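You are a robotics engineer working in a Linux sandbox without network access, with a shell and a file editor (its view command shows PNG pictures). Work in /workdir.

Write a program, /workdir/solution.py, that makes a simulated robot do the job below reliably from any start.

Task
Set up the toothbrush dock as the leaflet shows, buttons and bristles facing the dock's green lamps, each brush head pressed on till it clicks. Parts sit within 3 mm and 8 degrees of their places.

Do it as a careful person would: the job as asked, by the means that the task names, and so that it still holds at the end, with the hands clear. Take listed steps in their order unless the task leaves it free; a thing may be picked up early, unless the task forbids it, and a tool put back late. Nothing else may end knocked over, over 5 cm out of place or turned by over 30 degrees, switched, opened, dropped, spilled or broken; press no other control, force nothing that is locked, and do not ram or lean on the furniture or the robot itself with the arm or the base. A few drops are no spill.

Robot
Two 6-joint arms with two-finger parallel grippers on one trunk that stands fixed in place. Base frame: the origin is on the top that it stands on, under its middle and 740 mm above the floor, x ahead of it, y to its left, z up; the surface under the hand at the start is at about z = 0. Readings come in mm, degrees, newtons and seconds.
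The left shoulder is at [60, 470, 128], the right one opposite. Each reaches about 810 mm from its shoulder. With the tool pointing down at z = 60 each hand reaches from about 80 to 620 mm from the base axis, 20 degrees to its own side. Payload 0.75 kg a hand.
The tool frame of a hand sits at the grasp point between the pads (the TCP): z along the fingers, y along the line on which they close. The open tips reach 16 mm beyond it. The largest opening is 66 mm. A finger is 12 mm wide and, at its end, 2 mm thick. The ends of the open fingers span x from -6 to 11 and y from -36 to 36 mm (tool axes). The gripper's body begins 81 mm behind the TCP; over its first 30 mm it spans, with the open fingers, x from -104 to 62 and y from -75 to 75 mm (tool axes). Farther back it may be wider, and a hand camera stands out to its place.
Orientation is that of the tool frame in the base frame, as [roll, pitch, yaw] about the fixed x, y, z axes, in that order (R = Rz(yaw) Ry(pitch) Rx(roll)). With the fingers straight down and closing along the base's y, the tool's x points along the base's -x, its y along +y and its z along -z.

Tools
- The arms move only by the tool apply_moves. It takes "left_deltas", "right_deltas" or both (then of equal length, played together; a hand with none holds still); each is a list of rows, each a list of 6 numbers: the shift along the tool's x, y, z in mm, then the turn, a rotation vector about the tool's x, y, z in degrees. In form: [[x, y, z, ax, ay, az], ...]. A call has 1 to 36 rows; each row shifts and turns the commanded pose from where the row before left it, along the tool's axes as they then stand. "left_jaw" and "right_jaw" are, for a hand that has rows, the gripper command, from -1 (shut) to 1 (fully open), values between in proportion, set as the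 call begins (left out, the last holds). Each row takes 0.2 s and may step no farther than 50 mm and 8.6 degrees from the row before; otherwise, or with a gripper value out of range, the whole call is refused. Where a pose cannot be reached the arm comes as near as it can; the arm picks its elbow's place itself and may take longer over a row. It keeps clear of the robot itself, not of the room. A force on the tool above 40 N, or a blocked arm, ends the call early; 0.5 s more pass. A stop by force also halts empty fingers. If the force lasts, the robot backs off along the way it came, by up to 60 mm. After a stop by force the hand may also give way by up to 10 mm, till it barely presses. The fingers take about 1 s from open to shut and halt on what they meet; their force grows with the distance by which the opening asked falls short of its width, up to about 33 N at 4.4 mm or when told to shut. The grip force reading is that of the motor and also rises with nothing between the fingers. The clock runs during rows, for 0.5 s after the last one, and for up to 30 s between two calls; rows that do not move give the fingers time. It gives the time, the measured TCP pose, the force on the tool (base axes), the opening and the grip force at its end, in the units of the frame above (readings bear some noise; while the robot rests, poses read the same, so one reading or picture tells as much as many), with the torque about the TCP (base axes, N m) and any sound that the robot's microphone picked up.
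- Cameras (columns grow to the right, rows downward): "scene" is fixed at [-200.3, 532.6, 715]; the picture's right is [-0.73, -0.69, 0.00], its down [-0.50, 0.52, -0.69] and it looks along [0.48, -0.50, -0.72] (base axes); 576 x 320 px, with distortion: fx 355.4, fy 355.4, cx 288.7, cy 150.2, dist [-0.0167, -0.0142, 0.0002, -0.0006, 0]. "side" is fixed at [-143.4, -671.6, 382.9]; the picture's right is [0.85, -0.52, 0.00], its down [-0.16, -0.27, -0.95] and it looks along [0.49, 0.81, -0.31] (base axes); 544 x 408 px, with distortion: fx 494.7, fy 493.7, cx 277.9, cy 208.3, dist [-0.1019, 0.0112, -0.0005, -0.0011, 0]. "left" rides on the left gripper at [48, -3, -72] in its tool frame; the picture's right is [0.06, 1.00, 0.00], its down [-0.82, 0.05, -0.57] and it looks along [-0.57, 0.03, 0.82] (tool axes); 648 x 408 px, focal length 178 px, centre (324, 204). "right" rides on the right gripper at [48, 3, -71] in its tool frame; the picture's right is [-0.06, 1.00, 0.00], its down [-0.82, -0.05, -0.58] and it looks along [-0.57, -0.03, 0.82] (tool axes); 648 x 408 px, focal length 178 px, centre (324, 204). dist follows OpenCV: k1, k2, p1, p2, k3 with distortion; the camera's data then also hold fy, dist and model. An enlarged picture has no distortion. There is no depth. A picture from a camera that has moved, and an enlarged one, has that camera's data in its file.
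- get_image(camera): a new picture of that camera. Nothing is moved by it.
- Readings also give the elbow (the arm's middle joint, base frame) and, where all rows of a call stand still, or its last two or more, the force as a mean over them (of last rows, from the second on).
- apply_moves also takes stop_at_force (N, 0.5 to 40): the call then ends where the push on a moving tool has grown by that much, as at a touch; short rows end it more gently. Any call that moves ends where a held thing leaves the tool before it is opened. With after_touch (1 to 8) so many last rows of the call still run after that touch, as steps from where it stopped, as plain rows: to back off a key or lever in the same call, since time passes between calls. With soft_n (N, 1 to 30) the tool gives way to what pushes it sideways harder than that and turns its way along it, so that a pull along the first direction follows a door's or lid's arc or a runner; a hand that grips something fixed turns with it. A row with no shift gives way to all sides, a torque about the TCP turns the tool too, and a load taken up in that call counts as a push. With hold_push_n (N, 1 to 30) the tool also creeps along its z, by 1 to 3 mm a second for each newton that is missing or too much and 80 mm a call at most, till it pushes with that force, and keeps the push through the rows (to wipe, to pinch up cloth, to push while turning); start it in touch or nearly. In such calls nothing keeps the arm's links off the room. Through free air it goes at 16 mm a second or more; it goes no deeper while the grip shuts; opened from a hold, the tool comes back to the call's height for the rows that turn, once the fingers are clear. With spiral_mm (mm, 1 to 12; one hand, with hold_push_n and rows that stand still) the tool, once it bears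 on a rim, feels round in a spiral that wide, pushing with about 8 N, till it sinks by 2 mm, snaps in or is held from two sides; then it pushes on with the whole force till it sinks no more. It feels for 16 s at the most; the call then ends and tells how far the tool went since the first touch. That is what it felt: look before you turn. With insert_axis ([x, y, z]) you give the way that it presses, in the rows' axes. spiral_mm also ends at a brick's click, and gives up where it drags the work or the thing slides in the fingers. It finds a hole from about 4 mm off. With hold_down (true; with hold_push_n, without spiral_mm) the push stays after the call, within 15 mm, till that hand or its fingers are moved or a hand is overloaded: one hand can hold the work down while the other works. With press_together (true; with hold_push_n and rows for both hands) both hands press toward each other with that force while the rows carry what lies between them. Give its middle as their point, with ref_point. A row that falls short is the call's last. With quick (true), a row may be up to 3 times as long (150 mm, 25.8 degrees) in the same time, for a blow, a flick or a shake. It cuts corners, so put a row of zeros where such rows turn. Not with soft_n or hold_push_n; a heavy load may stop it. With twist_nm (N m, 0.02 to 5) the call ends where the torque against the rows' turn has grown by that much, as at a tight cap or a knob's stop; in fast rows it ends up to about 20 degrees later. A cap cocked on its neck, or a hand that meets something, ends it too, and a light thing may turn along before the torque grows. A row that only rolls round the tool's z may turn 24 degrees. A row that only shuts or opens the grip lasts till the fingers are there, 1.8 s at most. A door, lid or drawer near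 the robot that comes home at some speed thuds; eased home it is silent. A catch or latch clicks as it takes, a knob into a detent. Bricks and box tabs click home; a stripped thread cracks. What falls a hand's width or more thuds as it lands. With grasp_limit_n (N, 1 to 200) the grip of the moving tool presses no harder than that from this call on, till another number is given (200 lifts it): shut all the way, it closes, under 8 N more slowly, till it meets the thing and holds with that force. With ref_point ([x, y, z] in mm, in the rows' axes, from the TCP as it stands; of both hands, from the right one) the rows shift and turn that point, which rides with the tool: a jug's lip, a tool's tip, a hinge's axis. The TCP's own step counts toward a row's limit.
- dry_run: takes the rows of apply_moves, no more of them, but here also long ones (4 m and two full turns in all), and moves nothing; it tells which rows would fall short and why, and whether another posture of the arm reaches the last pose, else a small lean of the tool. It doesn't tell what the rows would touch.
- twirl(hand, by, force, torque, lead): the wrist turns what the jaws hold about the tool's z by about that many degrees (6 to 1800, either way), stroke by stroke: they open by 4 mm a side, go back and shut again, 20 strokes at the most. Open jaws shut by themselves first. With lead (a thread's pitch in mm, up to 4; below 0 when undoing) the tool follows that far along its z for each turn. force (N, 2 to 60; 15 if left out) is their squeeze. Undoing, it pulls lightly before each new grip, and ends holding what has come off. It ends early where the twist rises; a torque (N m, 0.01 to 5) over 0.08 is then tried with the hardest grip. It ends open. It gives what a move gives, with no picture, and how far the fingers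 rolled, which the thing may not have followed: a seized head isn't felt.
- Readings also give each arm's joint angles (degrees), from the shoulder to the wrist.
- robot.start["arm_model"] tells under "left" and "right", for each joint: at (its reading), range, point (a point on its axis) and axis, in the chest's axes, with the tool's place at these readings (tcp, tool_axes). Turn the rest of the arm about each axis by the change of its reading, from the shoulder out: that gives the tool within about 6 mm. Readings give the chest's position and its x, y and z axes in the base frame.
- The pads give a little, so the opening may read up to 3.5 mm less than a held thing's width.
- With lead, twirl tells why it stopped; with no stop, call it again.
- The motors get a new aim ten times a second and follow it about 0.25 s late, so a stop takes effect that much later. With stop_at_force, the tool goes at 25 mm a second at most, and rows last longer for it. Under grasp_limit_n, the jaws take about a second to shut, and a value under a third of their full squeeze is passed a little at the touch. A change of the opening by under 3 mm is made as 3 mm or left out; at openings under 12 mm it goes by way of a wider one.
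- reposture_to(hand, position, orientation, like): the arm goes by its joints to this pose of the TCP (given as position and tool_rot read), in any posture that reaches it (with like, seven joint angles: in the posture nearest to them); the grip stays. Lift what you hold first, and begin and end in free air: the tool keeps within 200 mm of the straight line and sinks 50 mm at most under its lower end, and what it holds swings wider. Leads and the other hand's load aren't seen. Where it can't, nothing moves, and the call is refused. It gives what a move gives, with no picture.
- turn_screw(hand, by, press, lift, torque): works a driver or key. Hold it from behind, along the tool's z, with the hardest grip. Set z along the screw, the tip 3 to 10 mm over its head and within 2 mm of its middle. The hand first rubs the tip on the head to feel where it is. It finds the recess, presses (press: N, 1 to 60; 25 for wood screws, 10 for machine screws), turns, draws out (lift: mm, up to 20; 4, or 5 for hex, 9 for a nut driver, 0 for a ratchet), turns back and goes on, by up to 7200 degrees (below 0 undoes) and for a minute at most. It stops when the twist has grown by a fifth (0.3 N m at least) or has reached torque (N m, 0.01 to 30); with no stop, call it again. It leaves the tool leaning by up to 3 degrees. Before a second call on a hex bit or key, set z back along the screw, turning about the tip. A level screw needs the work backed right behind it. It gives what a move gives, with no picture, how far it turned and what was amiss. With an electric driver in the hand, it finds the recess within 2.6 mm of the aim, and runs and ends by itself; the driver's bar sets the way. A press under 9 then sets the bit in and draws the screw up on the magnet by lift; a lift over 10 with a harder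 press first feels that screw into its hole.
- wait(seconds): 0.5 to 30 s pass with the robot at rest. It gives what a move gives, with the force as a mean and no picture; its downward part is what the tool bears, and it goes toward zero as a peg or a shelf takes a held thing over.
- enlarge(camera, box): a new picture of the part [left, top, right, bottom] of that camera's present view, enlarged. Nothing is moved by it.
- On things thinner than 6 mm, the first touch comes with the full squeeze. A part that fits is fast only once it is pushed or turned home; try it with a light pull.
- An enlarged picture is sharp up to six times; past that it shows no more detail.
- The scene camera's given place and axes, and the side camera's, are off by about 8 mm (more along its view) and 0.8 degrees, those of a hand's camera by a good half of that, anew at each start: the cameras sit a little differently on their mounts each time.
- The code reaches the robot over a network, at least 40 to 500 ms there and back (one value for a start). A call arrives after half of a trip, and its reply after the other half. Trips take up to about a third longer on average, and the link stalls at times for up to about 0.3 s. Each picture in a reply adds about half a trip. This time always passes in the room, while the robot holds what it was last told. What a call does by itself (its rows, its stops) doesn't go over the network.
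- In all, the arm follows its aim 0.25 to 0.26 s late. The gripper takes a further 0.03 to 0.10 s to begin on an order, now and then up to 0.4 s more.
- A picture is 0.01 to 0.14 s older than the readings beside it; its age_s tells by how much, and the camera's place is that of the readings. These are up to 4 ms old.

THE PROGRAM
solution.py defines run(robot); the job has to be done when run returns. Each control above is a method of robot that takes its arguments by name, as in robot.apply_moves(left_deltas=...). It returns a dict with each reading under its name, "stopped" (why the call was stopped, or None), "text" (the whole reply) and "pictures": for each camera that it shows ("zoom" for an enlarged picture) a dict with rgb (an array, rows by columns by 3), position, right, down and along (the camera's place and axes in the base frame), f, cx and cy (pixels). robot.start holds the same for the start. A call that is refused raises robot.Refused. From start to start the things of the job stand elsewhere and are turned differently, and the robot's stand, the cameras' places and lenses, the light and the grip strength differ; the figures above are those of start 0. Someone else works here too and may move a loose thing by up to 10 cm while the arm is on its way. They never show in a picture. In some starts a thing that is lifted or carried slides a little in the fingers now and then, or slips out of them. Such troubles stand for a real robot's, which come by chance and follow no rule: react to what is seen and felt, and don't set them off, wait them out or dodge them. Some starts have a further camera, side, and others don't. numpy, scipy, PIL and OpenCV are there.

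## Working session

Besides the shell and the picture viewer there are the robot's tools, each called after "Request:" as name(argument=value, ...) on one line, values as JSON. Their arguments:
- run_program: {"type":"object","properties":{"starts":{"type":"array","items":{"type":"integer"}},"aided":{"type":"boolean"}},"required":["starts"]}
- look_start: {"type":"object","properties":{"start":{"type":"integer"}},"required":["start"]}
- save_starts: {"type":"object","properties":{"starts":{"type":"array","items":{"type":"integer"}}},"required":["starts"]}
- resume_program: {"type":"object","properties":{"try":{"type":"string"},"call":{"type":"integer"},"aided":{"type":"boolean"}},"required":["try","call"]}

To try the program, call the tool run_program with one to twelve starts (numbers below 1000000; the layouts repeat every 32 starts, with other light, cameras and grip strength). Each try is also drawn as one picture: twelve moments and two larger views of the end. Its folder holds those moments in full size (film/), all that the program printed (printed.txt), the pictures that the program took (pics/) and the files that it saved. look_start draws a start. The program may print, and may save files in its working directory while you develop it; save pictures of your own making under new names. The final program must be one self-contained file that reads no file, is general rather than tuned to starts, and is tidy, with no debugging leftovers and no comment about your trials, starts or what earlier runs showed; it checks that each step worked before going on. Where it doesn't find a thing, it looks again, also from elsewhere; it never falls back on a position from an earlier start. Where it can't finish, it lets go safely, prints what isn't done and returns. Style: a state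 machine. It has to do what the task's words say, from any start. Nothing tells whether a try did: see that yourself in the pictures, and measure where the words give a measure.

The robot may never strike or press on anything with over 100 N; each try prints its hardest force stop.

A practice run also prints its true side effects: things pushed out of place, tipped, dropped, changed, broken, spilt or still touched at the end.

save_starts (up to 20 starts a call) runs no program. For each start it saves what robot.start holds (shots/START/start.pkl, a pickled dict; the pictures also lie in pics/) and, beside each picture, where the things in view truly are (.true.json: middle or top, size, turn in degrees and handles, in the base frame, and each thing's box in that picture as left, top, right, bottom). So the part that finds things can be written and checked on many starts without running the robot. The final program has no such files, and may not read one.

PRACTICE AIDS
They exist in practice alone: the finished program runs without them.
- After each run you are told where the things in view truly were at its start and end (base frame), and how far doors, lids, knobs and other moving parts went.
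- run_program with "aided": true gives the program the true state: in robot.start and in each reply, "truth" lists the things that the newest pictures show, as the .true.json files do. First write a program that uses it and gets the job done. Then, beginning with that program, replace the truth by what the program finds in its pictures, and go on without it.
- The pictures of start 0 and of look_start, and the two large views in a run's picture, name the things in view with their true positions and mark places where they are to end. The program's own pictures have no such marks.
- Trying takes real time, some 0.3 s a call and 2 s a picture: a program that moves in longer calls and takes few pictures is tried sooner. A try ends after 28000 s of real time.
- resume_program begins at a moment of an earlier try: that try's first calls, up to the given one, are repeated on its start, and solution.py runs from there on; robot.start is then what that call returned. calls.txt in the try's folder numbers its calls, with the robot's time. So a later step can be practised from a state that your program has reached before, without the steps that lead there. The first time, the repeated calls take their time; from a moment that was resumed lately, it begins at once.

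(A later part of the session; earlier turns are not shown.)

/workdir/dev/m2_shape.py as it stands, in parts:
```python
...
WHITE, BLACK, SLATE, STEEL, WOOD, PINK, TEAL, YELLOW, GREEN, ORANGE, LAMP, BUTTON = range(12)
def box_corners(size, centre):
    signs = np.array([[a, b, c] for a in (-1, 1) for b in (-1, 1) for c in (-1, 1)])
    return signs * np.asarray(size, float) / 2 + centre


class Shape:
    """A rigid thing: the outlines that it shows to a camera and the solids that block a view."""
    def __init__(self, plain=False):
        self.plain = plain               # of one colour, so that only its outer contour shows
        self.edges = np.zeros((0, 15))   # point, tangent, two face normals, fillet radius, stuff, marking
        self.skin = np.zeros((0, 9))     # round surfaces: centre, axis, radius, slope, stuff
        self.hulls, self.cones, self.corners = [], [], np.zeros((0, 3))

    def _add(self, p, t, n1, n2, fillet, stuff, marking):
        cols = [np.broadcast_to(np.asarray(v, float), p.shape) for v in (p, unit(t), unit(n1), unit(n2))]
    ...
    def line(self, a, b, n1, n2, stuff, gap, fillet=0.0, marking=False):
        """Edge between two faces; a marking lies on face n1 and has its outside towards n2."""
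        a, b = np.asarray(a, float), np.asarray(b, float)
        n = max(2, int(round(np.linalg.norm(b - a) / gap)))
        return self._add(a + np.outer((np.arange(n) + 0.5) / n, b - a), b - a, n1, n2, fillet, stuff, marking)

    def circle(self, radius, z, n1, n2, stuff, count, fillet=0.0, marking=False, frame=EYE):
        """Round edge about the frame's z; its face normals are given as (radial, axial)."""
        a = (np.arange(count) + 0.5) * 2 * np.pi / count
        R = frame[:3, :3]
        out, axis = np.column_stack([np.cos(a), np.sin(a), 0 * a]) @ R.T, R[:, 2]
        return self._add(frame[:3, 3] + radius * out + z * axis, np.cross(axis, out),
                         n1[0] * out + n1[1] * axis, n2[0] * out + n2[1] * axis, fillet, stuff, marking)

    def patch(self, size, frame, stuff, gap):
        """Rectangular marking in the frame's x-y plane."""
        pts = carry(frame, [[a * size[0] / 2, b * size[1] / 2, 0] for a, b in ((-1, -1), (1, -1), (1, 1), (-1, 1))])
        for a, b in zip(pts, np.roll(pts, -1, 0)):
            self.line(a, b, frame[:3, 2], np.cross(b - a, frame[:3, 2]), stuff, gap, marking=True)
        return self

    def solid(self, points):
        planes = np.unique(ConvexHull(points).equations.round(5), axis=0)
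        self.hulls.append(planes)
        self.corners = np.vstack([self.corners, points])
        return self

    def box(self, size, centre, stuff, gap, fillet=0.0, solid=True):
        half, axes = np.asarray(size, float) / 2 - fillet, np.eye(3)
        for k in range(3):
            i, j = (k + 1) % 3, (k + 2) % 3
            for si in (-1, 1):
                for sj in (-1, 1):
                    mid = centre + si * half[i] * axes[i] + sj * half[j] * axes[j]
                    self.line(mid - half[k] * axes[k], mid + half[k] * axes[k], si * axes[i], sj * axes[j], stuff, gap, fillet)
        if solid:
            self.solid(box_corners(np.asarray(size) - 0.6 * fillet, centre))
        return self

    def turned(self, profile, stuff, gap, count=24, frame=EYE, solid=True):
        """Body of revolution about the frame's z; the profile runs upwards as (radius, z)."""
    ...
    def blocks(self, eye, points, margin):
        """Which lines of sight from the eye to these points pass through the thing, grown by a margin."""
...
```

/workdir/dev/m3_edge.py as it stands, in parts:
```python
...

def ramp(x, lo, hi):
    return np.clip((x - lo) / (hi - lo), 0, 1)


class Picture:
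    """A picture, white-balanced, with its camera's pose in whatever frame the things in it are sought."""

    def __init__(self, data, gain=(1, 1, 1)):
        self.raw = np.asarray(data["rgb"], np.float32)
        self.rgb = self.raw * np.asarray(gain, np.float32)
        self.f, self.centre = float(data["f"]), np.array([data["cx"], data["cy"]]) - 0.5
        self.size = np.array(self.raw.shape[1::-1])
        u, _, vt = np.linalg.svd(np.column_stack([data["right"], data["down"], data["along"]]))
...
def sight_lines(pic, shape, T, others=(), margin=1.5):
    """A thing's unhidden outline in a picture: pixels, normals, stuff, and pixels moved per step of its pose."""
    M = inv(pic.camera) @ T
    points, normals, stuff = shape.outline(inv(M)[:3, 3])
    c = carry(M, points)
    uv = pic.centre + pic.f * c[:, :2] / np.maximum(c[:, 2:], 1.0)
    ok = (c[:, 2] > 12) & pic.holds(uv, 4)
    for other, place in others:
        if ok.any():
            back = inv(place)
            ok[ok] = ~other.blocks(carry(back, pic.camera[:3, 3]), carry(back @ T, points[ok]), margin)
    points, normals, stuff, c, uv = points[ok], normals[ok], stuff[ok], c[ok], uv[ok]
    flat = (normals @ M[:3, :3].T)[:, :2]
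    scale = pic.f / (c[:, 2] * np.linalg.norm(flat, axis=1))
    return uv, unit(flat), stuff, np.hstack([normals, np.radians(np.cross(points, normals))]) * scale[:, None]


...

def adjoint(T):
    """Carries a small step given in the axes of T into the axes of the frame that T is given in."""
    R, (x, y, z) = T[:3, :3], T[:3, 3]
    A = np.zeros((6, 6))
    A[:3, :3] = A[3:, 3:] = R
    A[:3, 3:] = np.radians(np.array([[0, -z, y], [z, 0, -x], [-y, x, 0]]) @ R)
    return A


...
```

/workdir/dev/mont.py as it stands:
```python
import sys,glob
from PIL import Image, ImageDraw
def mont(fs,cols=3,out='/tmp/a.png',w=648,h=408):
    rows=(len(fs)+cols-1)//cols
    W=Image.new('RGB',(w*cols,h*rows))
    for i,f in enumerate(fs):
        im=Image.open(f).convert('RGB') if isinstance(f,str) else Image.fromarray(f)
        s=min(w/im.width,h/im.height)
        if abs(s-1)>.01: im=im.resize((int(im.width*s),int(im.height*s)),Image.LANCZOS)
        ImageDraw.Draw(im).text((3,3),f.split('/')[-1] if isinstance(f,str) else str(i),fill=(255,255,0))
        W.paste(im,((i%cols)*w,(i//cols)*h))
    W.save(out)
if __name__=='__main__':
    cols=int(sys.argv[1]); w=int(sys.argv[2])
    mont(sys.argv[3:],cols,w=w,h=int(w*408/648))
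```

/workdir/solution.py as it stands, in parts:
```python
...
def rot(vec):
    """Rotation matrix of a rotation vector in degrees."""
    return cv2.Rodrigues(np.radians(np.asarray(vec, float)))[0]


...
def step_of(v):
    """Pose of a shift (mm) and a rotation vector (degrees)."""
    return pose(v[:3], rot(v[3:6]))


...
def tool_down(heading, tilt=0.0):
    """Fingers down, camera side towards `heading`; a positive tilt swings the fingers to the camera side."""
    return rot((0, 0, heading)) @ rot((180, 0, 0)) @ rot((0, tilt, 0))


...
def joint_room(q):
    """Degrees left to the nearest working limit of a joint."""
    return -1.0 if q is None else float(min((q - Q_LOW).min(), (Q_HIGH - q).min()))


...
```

View /tmp/a.png

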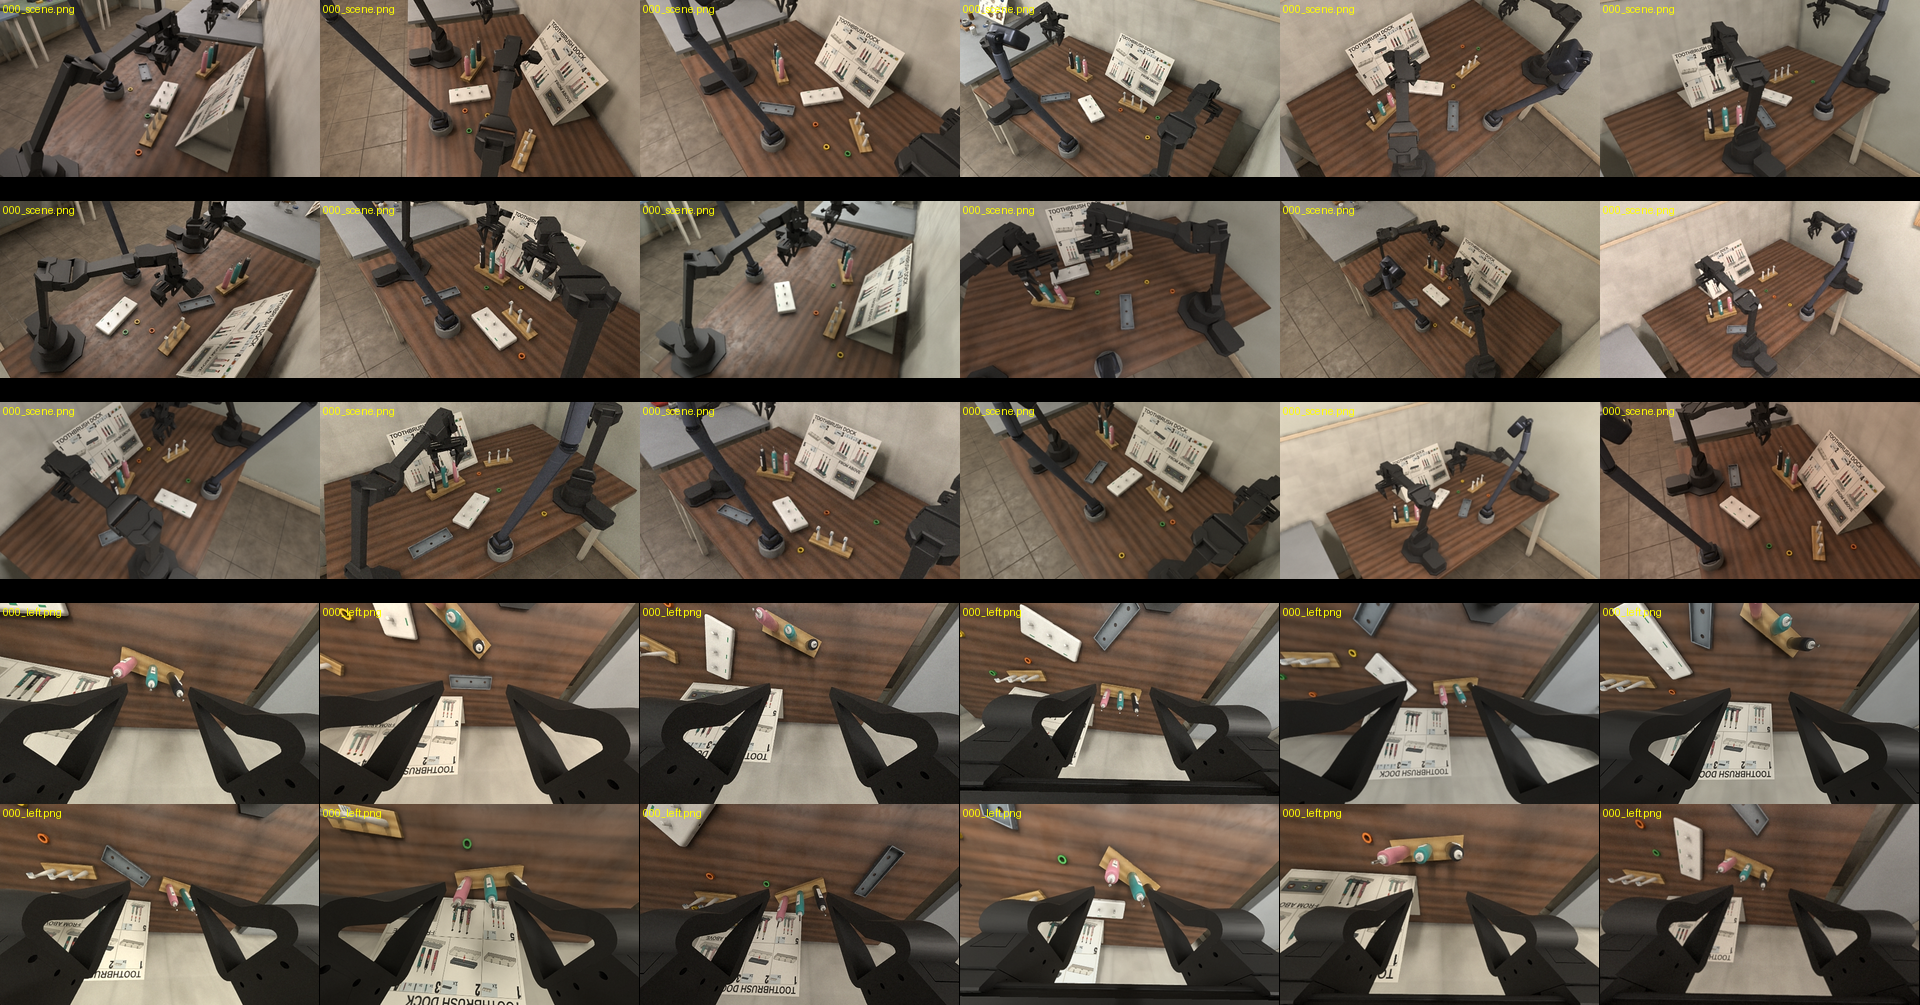

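```bash
cd /workdir/dev; cp m1_kin.py old_m1.py; cat > m1_kin.py <<'E'
import numpy as np  # BUILD-TOP
import cv2  # BUILD-TOP
from scipy.spatial.transform import Rotation  # BUILD-TOP
# ---------------------------------------------------------------- poses

EYE = np.eye(4)
UP = np.array([0.0, 0.0, 1.0])


def unit(v):
    v = np.asarray(v, float)
    return v / np.maximum(np.linalg.norm(v, axis=-1, keepdims=True), 1e-12)


def wrap(angle):
    return (angle + 180.0) % 360.0 - 180.0


def ramp(x, lo, hi):
    return np.clip((x - lo) / (hi - lo), 0, 1)


def rot(vec):
    """Rotation matrix of a rotation vector in degrees."""
    return cv2.Rodrigues(np.radians(np.asarray(vec, float)))[0]


def spin(axis, angle):
    """Rotation matrices about the x, y or z axis (0, 1, 2) for any array of angles in degrees."""
    angle = np.radians(angle)
    i, j = (axis + 1) % 3, (axis + 2) % 3
    R = np.zeros(np.shape(angle) + (3, 3))
    R[..., axis, axis] = 1
    R[..., i, i] = R[..., j, j] = np.cos(angle)
    R[..., j, i], R[..., i, j] = np.sin(angle), -np.sin(angle)
    return R


def pose(p=(0, 0, 0), R=EYE[:3, :3]):
    T = np.zeros(np.broadcast_shapes(np.shape(p)[:-1], np.shape(R)[:-2]) + (4, 4))
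    T[..., :3, :3], T[..., :3, 3], T[..., 3, 3] = R, p, 1
    return T


def upright(x, y, z, yaw):
    return pose((x, y, z), spin(2, yaw))


def inv(T):
    R = np.swapaxes(T[..., :3, :3], -1, -2)
    return pose(-(R @ T[..., :3, 3:])[..., 0], R)


def carry(T, points):
    points = np.asarray(points, float)
    if T.ndim == 2:
        return points @ T[:3, :3].T + T[:3, 3]
    return points @ np.swapaxes(T[..., :3, :3], -1, -2) + T[..., None, :3, 3]


def shifted(T, d):
    return pose(T[..., :3, 3] + d, T[..., :3, :3])


def turned_about(T, point, R):
    return pose(point, R) @ pose(-np.asarray(point, float)) @ T


def step_of(v):
    """Pose of a shift (mm) and a rotation vector (degrees)."""
    return pose(v[:3], rot(v[3:6]))


def six(T):
    return np.concatenate([T[..., :3, 3], Rotation.from_matrix(T[..., :3, :3]).as_rotvec(degrees=True)], -1)


def yaw_of(T):
    return np.degrees(np.arctan2(T[1, 0] - T[0, 1], T[0, 0] + T[1, 1]))


def lean_of(T):
    return np.degrees(np.arccos(np.clip(T[2, 2], -1, 1)))


def swing(a, b):
    """Shortest rotation that takes direction a to direction b."""
    axis = np.cross(unit(a), unit(b))
    return rot(unit(axis) * np.degrees(np.arctan2(np.linalg.norm(axis), unit(a) @ unit(b))))


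def tool_down(heading, tilt=0.0):
    """Fingers down, camera side towards `heading`; a positive tilt swings the fingers to the camera side."""
    return spin(2, heading) @ spin(0, 180.0) @ spin(1, tilt)


def adjoint(T):
    """Carries a small step given in the axes of T into the axes of the frame that T is given in."""
    R, (x, y, z) = T[:3, :3], T[:3, 3]
    A = np.zeros((6, 6))
    A[:3, :3] = A[3:, 3:] = R
    A[:3, 3:] = np.radians(np.array([[0, -z, y], [z, 0, -x], [-y, x, 0]]) @ R)
    return A


def spread_of(*sigmas):
    return np.diag(np.square(np.array(sigmas, float)))


def moved_spread(T, cov):
    A = adjoint(T)
    return A @ cov @ A.T


def mesh(*axes):
    """All combinations of the values on each axis, one flat array an axis."""
    return [a.ravel() for a in np.meshgrid(*[np.asarray(a, float) for a in axes], indexing="ij")]


# ---------------------------------------------------------------- arm kinematics

SHOULDER = {"left": np.array([60.0, 470.0, 128.0]), "right": np.array([60.0, -470.0, 128.0])}
UPPER_ARM, ELBOW_OFFSET, FOREARM, HAND = 300.0, 59.55, 300.0, 199.7
Q_LOW = np.array([-76.0, -70.0, 14.0, -120.0, 14.0, -172.0])
Q_HIGH = np.array([76.0, 68.0, 160.0, 120.0, 124.0, 172.0])


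def chain(side, q):
    """Tool pose, a point on each joint's axis, and the axes, for joint angles in degrees."""
    q = np.asarray(q, float)
    R, p = np.broadcast_to(np.eye(3), q.shape[:-1] + (3, 3)), np.broadcast_to(SHOULDER[side], q.shape[:-1] + (3,))
    points, axes = [], []
    links = ((0, 0, 0), (ELBOW_OFFSET, 0, UPPER_ARM), (0, 0, FOREARM), (0, 0, 0), (0, 0, 0), (0, 0, HAND))
    for joint, (axis, link) in enumerate(zip((2, 1, 1, 2, 1, 2), links)):
        points.append(p)
        axes.append(R[..., axis])
        R = R @ spin(axis, q[..., joint])
        p = p + R @ np.array(link, float)
    return pose(p, R), np.stack(points, -2), np.stack(axes, -2)


def fk(side, q):
    return chain(side, q)[0]


def jacobian(side, q, point):
    """Shift (mm) and turn (degrees) of a point that rides on the tool, in base axes, per degree of each joint."""
    _, points, axes = chain(side, q)
    return np.vstack([np.radians(np.cross(axes, point - points)).T, axes.T])


def ik(side, T):
    """Joint angles with the elbow up and the wrist bent down; not a number beyond the arm's length."""
    w = T[..., :3, 3] - HAND * T[..., :3, 2] - SHOULDER[side]
    upper, span = np.hypot(UPPER_ARM, ELBOW_OFFSET), np.linalg.norm(w, axis=-1)
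    span = np.where((span > 60) & (span < upper + FOREARM - 0.01), span, np.nan)
    slope = np.arctan2(np.hypot(w[..., 0], w[..., 1]), w[..., 2])
    first = slope - np.arccos((upper ** 2 + span ** 2 - FOREARM ** 2) / (2 * upper * span))
    second = slope + np.arccos((FOREARM ** 2 + span ** 2 - upper ** 2) / (2 * FOREARM * span))
    turn, lift = np.arctan2(w[..., 1], w[..., 0]), first - np.arctan2(ELBOW_OFFSET, UPPER_ARM)
    M = spin(1, -np.degrees(second)) @ spin(2, -np.degrees(turn)) @ T[..., :3, :3]
    return np.degrees(np.stack([turn, lift, second - lift, np.arctan2(M[..., 1, 2], M[..., 0, 2]),
                                np.arccos(np.clip(M[..., 2, 2], -1, 1)), np.arctan2(M[..., 2, 1], -M[..., 2, 0])], -1))


def joint_room(q):
    """Degrees left to the nearest working limit of a joint."""
    return np.nan_to_num(np.minimum(q - Q_LOW, Q_HIGH - q), nan=-90.0).min(-1)


def weight_torques(side, q):
    """Rough torque (N m) of the arm's own weight about each joint."""
    T, points, axes = chain(side, q)
    torque = np.zeros(np.shape(q))
    for mass, centre, joints in ((0.8, points[..., 1:3, :].mean(-2), 2), (0.7, points[..., 2:4, :].mean(-2), 3),
                                 (0.9, T[..., :3, 3] - 115 * T[..., :3, 2], 6)):
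        lever = centre[..., None, :] - points[..., :joints, :]
        torque[..., :joints] += (np.cross(lever, -0.00981 * mass * UP) * axes[..., :joints, :]).sum(-1)
    return torque


E
python3 - <<'E'
s=open('m3_edge.py').read()
a=s.index('def ramp'); b=s.index('class Picture'); s=s[:a]+s[b:]
s=s[:s.index('def adjoint')]
open('m3_edge.py','w').write(s)
import m1_kin as n, old_m1 as o, numpy as np
q=np.array([20,10,80,15,90,30.]); print(abs(n.fk('left',q)-o.fk('left',q)).max(), n.ik('left',n.fk('left',np.array([q,q+1]))), n.weight_torques('left',q))
E
cat > m4_parts.py <<'E'
from m3_edge import *  # BUILD-DROP
# ---------------------------------------------------------------- the things of the job (mm; buttons, bristles and lamps face -y)

FACING_FRONT = spin(0, 90.0)
DOCK_TOP, POST_PITCH, POST_Y, POST_TOP = 22.0, 60.0, 5.4, 42.0
TRAY_FLOOR = 2.5
SHOULDER_TOP, COLLAR_TOP, SHAFT_TOP = 140.2, 149.3, 175.0
BRUSHES = ((PINK, YELLOW), (BLACK, GREEN), (TEAL, ORANGE))   # handle and ring, from the left as the lamps face you
COLOUR_NAMES = {PINK: "pink", BLACK: "black", TEAL: "teal", YELLOW: "yellow", GREEN: "green", ORANGE: "orange"}


def dock_shape():
    shape = Shape().box((200, 85, DOCK_TOP), (0, 0, DOCK_TOP / 2), WHITE, 4, 6.55)
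    for k in (-1, 0, 1):
        shape.patch((15.8, 3.84), pose((k * POST_PITCH, -31, DOCK_TOP + 0.2)), LAMP, 1.5)
    return shape


def tray_shape():
    shape = Shape().box((172, 56, 16), (0, 0, 8), SLATE, 4, 0.7, solid=False)
    for k in (-1, 0, 1):
        hole = pose((k * POST_PITCH, 0, 0))
        shape.circle(5.6, TRAY_FLOOR, (0, 1), (-1, 0), SLATE, 20, frame=hole).circle(5.6, 0, (-1, 0), (0, -1), SLATE, 20, frame=hole)
    for k in (-1, 1):
        shape.solid(box_corners((171.6, 2.5, 15.6), (0, k * 26.55, 8))).solid(box_corners((2.5, 55.6, 15.6), (k * 84.55, 0, 8)))
    shape.cover = Shape().solid(box_corners((172, 56, 16), (0, 0, 8)))
    return shape


def handle_shape(colour):
    shape = Shape().turned([(12.0, 0), (13.9, 3), (13.9, 30), (14.0, 60), (13.9, 90), (13.25, 115), (11.85, 139), (10.6, SHOULDER_TOP)], colour, 2.5, 32)
    shape.turned([(6.55, SHOULDER_TOP), (6.55, COLLAR_TOP - 1.1), (5.45, COLLAR_TOP)], WHITE, 1.7)
    shape.turned([(2.04, COLLAR_TOP), (2.04, SHAFT_TOP - 0.6), (1.44, SHAFT_TOP)], STEEL, 1.7, 12)
    shape.box((10.55, 5, 61.5), (0, -12, 81.3), WHITE, 2, 0.8)
    return shape.circle(4.55, 15.1, (0, 1), (1, 0), BUTTON, 16, marking=True, frame=pose((0, 0, 100.3), FACING_FRONT))


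def ring_shape(colour):
    shape = Shape().turned([(11, 0), (11.5, 0.5), (11.5, 8.5), (11, 9)], colour, 2, 40)
    return shape.circle(7.5, 8.3, (0, 1), (-1, 0), colour, 32, 0.7)


def head_shape():
    shape = Shape(plain=True).turned([(7.7, 0), (7.7, 5), (7.52, 13), (6.8, 23), (5.73, 34), (4.25, 46), (3.55, 55), (3.6, 64)], WHITE, 2)
    cup = pose((0, 0, 69.5), FACING_FRONT)
    return shape.turned([(4.4, -3.6), (6.55, -1.5), (6.55, 3.9)], WHITE, 1.3, frame=cup).turned([(6.0, 3.9), (6.0, 11.35)], WHITE, 1.3, frame=cup)


def finger_shape(width):
    """Both fingers in the tool's frame at an opening."""
    shape = Shape()
    for s in (-1, 1):
        y = s * (width / 2 - 0.08)
        front, back, outer = np.array([8.6, y, 16]), np.array([-1.4, y, 16]), np.array([8.6, y + s * 1.75, 16])
        rise_front, rise_back = np.array([0.201, s * 0.448, -1]), np.array([-0.359, s * 0.101, -1])
        shape.line(outer + rise_front, outer + 22 * rise_front, (1, 0, -0.3), (0, s, 1), BLACK, 0.7, marking=True)
        shape.line(front - (0.7, 0, 0), back + (0.7, 0, 0), (0, -s * 0.3, -1), (0, -s, 1), BLACK, 0.4, marking=True)
        shape.line(back + rise_back, back + 40 * rise_back, (1, 0, 0), (-0.3, -s, 0), BLACK, 1.2, marking=True)
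    return shape


def finger_cover(width):
    """What the fingers and the gripper's body hide from a camera, in the tool's frame."""
    shape = Shape().solid(box_corners((140, 150, 30), (-34, 0, -96)))
    for s in (-1, 1):
        shape.solid(np.array([(x, s * (width / 2 + y), 16 - up) for up in (0, 85)
                              for x in (-1.4 - 0.36 * up, 8.6 + 0.2 * up) for y in (0.1 * up, 1.75 + 0.45 * up)]))
    return shape


def balls_along(a, b, radii, count):
    return np.column_stack([np.linspace(a, b, count), np.linspace(*radii, count)])


class Thing:
    """Something on the table: how it looks, the room it takes (boxes, rods and balls) and where it is."""

    def __init__(self, name, kind, shape, stuff, size, boxes=None, rods=(), balls=np.zeros((0, 4))):
        self.name, self.kind, self.shape, self.stuff, self.size = name, kind, shape, stuff, np.array(size, float)
        self.middle = self.size * UP / 2
        self.boxes = [(pose(self.middle), self.size / 2)] if boxes is None else boxes
        self.rods, self.balls = rods, balls
        self.T = None          # pose, while it is known
        self.rests_on = None   # the thing that carries it, if it isn't the table


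def make_dock():
    posts = [((k * POST_PITCH, POST_Y, 20), (k * POST_PITCH, POST_Y, POST_TOP - 4.5), 4.5) for k in (-1, 0, 1)]
    return Thing("dock", "dock", dock_shape(), WHITE, (200, 85, DOCK_TOP), rods=posts)


def make_tray():
    x, y = mesh(np.linspace(-78, 78, 9), (-20, 0, 20))
    return Thing("drip tray", "tray", tray_shape(), SLATE, (172, 56, 16), balls=np.column_stack([x, y, 0 * x + 8, 0 * x + 8]))


def make_handle(colour):
    return Thing(COLOUR_NAMES[colour] + " handle", "handle", handle_shape(colour), colour, (28, 28, SHAFT_TOP), [],
                 [((0, 0, 14), (0, 0, 131), 14), ((0, 0, 140), (0, 0, 170), 5)], balls_along((0, 0, 14), (0, 0, 130), (14, 14), 8))


def make_ring(colour):
    a = np.radians(np.arange(0, 360, 60))
    return Thing(COLOUR_NAMES[colour] + " ring", "ring", ring_shape(colour), colour, (23, 23, 9),
                 balls=np.column_stack([7 * np.cos(a), 7 * np.sin(a), 0 * a + 4.5, 0 * a + 4.5]))


def make_head(number):
    return Thing(f"brush head {number}", "head", head_shape(), WHITE, (15.4, 15.4, 76), [],
                 [((0, 0, 8), (0, 0, 60), 7.5), ((0, 0, 69), (0, -5, 69), 7.5)], balls_along((0, 0, 8), (0, -2, 68), (8, 8), 5))


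def make_holder(name, size):
    return Thing(name, "holder", Shape().box(size, (0, 0, size[2] / 2), WOOD, 4, 1.0), WOOD, size)


def make_leaflet():
    lean = np.degrees(np.arctan2(96, 265))
    face = pose((0, -48, 132.5), spin(0, 90 - lean))
    shape = Shape().patch((420, 282), face, WHITE, 8).solid(np.array([(x, y, z) for x in (-210, 210) for y, z in ((-95, 0), (96, 0), (0, 264))]))
    boxes = [(face @ pose((0, 0, -10)), np.array([210, 141, 10])), (pose((0, 48, 132.5)), np.array([210, 48, 132.5]))]
    return Thing("leaflet", "leaflet", shape, WHITE, (420, 193, 265), boxes)


E
python3 - <<'E'
s=open('/workdir/dev/m2_shape.py').read()
s=s.replace("        self.hulls, self.cones, self.corners = [], [], np.zeros((0, 3))\n","        self.hulls, self.cones, self.corners = [], [], np.zeros((0, 3))\n        self.cover = self                # the shape with which it hides other things\n")
s=s.replace("mid = centre + si","mid = np.asarray(centre) + si")
open('/workdir/dev/m2_shape.py','w').write(s)
s=open('/workdir/dev/m3_edge.py').read()
s=s.replace("~other.blocks(","~other.cover.blocks(")
open('/workdir/dev/m3_edge.py','w').write(s)
E
cat > t13.py <<'E'
import pickle
from m4_parts import *
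from mont import mont
def read(r,h): return pose(r[h+'_position'],Rotation.from_euler('xyz',r[h+'_tool_rot'],degrees=True).as_matrix())
def proj(p,X):
    c=(np.atleast_2d(X)-p['position'])@np.array([p['right'],p['down'],p['along']]).T
    K=np.array([[p['f'],0,p['cx']],[0,p.get('fy',p['f']),p['cy']],[0,0,1]])
    return cv2.projectPoints(c,np.zeros(3),np.zeros(3),K,np.array(p.get('dist',[0]*5),float))[0][:,0],c[:,2]
ims=[]
for i in range(32):
    s=pickle.load(open(f'../shots/{i}/start.pkl','rb'))
    for cam in('scene','side'):
        if cam not in s['pictures']: continue
        p=s['pictures'][cam]
        for h in('left','right'):
            T=read(s,h); uv,z=proj(p,carry(T,(0,0,-90))); k=p['f']/z[0]; r=int(150*k); u,v=uv[0].astype(int); H,W=p['rgb'].shape[:2]
            if z[0]>0 and r<u<W-r and r<v<H-r and k>.45:
                im=cv2.resize(np.clip(p['rgb'][v-r:v+r,u-r:u+r]*1.7,0,255).astype(np.uint8),(400,400),interpolation=cv2.INTER_CUBIC)
                def L(a,b,c): 
                    x=((proj(p,carry(T,[a,b]))[0]-(u-r,v-r))*200/r).astype(int); cv2.line(im,tuple(map(int,x[0])),tuple(map(int,x[1])),c,1,cv2.LINE_AA)
                C=box_corners((166,150,30),(-21,0,-96))
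                for a in range(8):
                    for b in(1,2,4): 
                        if not a&b: L(C[a],C[a|b],(255,255,0))
                L((0,0,16),(0,0,-200),(255,0,0)); L((48,0,-72),(48-17,0,-72+25),(0,255,255)); L((4,-33,16),(4,33,16),(0,255,0))
                ims.append((abs((T[:3,3]-p['position']+[0,0,90])[2])/z[0],im))
ims.sort(key=lambda x:x[0]); print(len(ims)); mont([x[1] for x in ims[:8]],4,w=400,h=400)
E
python3 t13.py
```

```text
0.0 [[20. 10. 80. 15. 90. 30.]
 [21. 11. 81. 16. 91. 31.]] [ 0.00000000e+00  5.85146399e+00  3.67875000e+00 -1.93549101e-01
 -7.63278329e-17 -4.85722573e-17]
33
```

```bash
cd /workdir; ls -la . dev runs | head -100; wc -l dev/m*.py
```

```text
.:
total 36
drwxr-xr-x  7 agent agent 4096 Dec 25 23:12 .
drwxr-xr-x 22 root  root  4096 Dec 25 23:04 ..
drwxr-xr-x  2 agent agent 4096 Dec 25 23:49 dev
drwxr-xr-x  2 agent agent 4096 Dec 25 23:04 pics
drwxr-xr-x 21 agent agent 4096 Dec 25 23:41 runs
drwxr-xr-x 34 agent agent 4096 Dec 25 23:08 shots
-rw-r--r--  1 agent agent 8146 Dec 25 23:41 solution.py
drwxr-xr-x  3 agent agent 4096 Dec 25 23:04 start0

dev:
total 148
drwxr-xr-x 2 agent agent 4096 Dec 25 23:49 .
drwxr-xr-x 7 agent agent 4096 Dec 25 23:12 ..
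-rw-r--r-- 1 agent agent 2588 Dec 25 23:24 dbg.py
-rw-r--r-- 1 agent agent  991 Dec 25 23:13 e1.py
-rw-r--r-- 1 agent agent 2713 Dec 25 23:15 e2.py
-rw-r--r-- 1 agent agent 1392 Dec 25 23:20 e3.py
-rw-r--r-- 1 agent agent 2060 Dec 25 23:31 e4.py
-rw-r--r-- 1 agent agent 1295 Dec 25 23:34 e5.py
-rw-r--r-- 1 agent agent 1274 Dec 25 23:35 e6.py
-rw-r--r-- 1 agent agent 1200 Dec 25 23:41 e7.py
-rw-r--r-- 1 agent agent 1035 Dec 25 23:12 layouts.py
-rw-r--r-- 1 agent agent 6315 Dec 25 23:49 m1_kin.py
-rw-r--r-- 1 agent agent 7796 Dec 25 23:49 m2_shape.py
-rw-r--r-- 1 agent agent 7559 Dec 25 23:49 m3_edge.py
-rw-r--r-- 1 agent agent 6155 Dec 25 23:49 m4_parts.py
-rw-r--r-- 1 agent agent  698 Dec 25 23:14 mont.py
-rw-r--r-- 1 agent agent 4128 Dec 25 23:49 old_m1.py
-rw-r--r-- 1 agent agent 2818 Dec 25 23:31 probe2.py
-rw-r--r-- 1 agent agent 2871 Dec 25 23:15 probe_lib.py
-rw-r--r-- 1 agent agent  901 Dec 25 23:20 t1.py
-rw-r--r-- 1 agent agent 1899 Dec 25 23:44 t10.py
-rw-r--r-- 1 agent agent 1528 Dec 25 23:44 t11.py
-rw-r--r-- 1 agent agent 3031 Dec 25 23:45 t12.py
-rw-r--r-- 1 agent agent 1677 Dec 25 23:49 t13.py
-rw-r--r-- 1 agent agent  339 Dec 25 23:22 t2.py
-rw-r--r-- 1 agent agent 1775 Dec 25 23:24 t3.py
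-rw-r--r-- 1 agent agent  987 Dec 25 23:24 t4.py
-rw-r--r-- 1 agent agent 1578 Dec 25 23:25 t5.py
-rw-r--r-- 1 agent agent 3101 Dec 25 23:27 t6.py
-rw-r--r-- 1 agent agent 1117 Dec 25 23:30 t7.py
-rw-r--r-- 1 agent agent 1124 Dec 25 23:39 t8.py
-rw-r--r-- 1 agent agent  574 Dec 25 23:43 t9.py

runs:
total 84
drwxr-xr-x 21 agent agent 4096 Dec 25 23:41 .
drwxr-xr-x  7 agent agent 4096 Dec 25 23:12 ..
drwxr-xr-x  4 agent agent 4096 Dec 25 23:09 003_start0
drwxr-xr-x  4 agent agent 4096 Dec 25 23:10 004_start19
drwxr-xr-x  4 agent agent 4096 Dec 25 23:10 004_start25
drwxr-xr-x  4 agent agent 4096 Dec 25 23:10 004_start27
drwxr-xr-x  4 agent agent 4096 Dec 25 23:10 004_start30
drwxr-xr-x  4 agent agent 4096 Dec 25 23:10 004_start4
drwxr-xr-x  4 agent agent 4096 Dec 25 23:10 004_start40
drwxr-xr-x  4 agent agent 4096 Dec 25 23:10 004_start57
drwxr-xr-x  4 agent agent 4096 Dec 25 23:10 004_start8
drwxr-xr-x  4 agent agent 4096 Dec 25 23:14 005_start0
drwxr-xr-x  4 agent agent 4096 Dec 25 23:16 006_start0
drwxr-xr-x  4 agent agent 4096 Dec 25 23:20 007_start15
drwxr-xr-x  4 agent agent 4096 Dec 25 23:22 007_start19
drwxr-xr-x  4 agent agent 4096 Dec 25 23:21 007_start6
drwxr-xr-x  4 agent agent 4096 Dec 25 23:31 008_start0
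drwxr-xr-x  4 agent agent 4096 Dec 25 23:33 009_start0
drwxr-xr-x  4 agent agent 4096 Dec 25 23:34 010_start0
drwxr-xr-x  4 agent agent 4096 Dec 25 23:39 011_start0
drwxr-xr-x  4 agent agent 4096 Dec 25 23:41 012_start3
  181 dev/m1_kin.py
  135 dev/m2_shape.py
  155 dev/m3_edge.py
  124 dev/m4_parts.py
   15 dev/mont.py
  610 total
```

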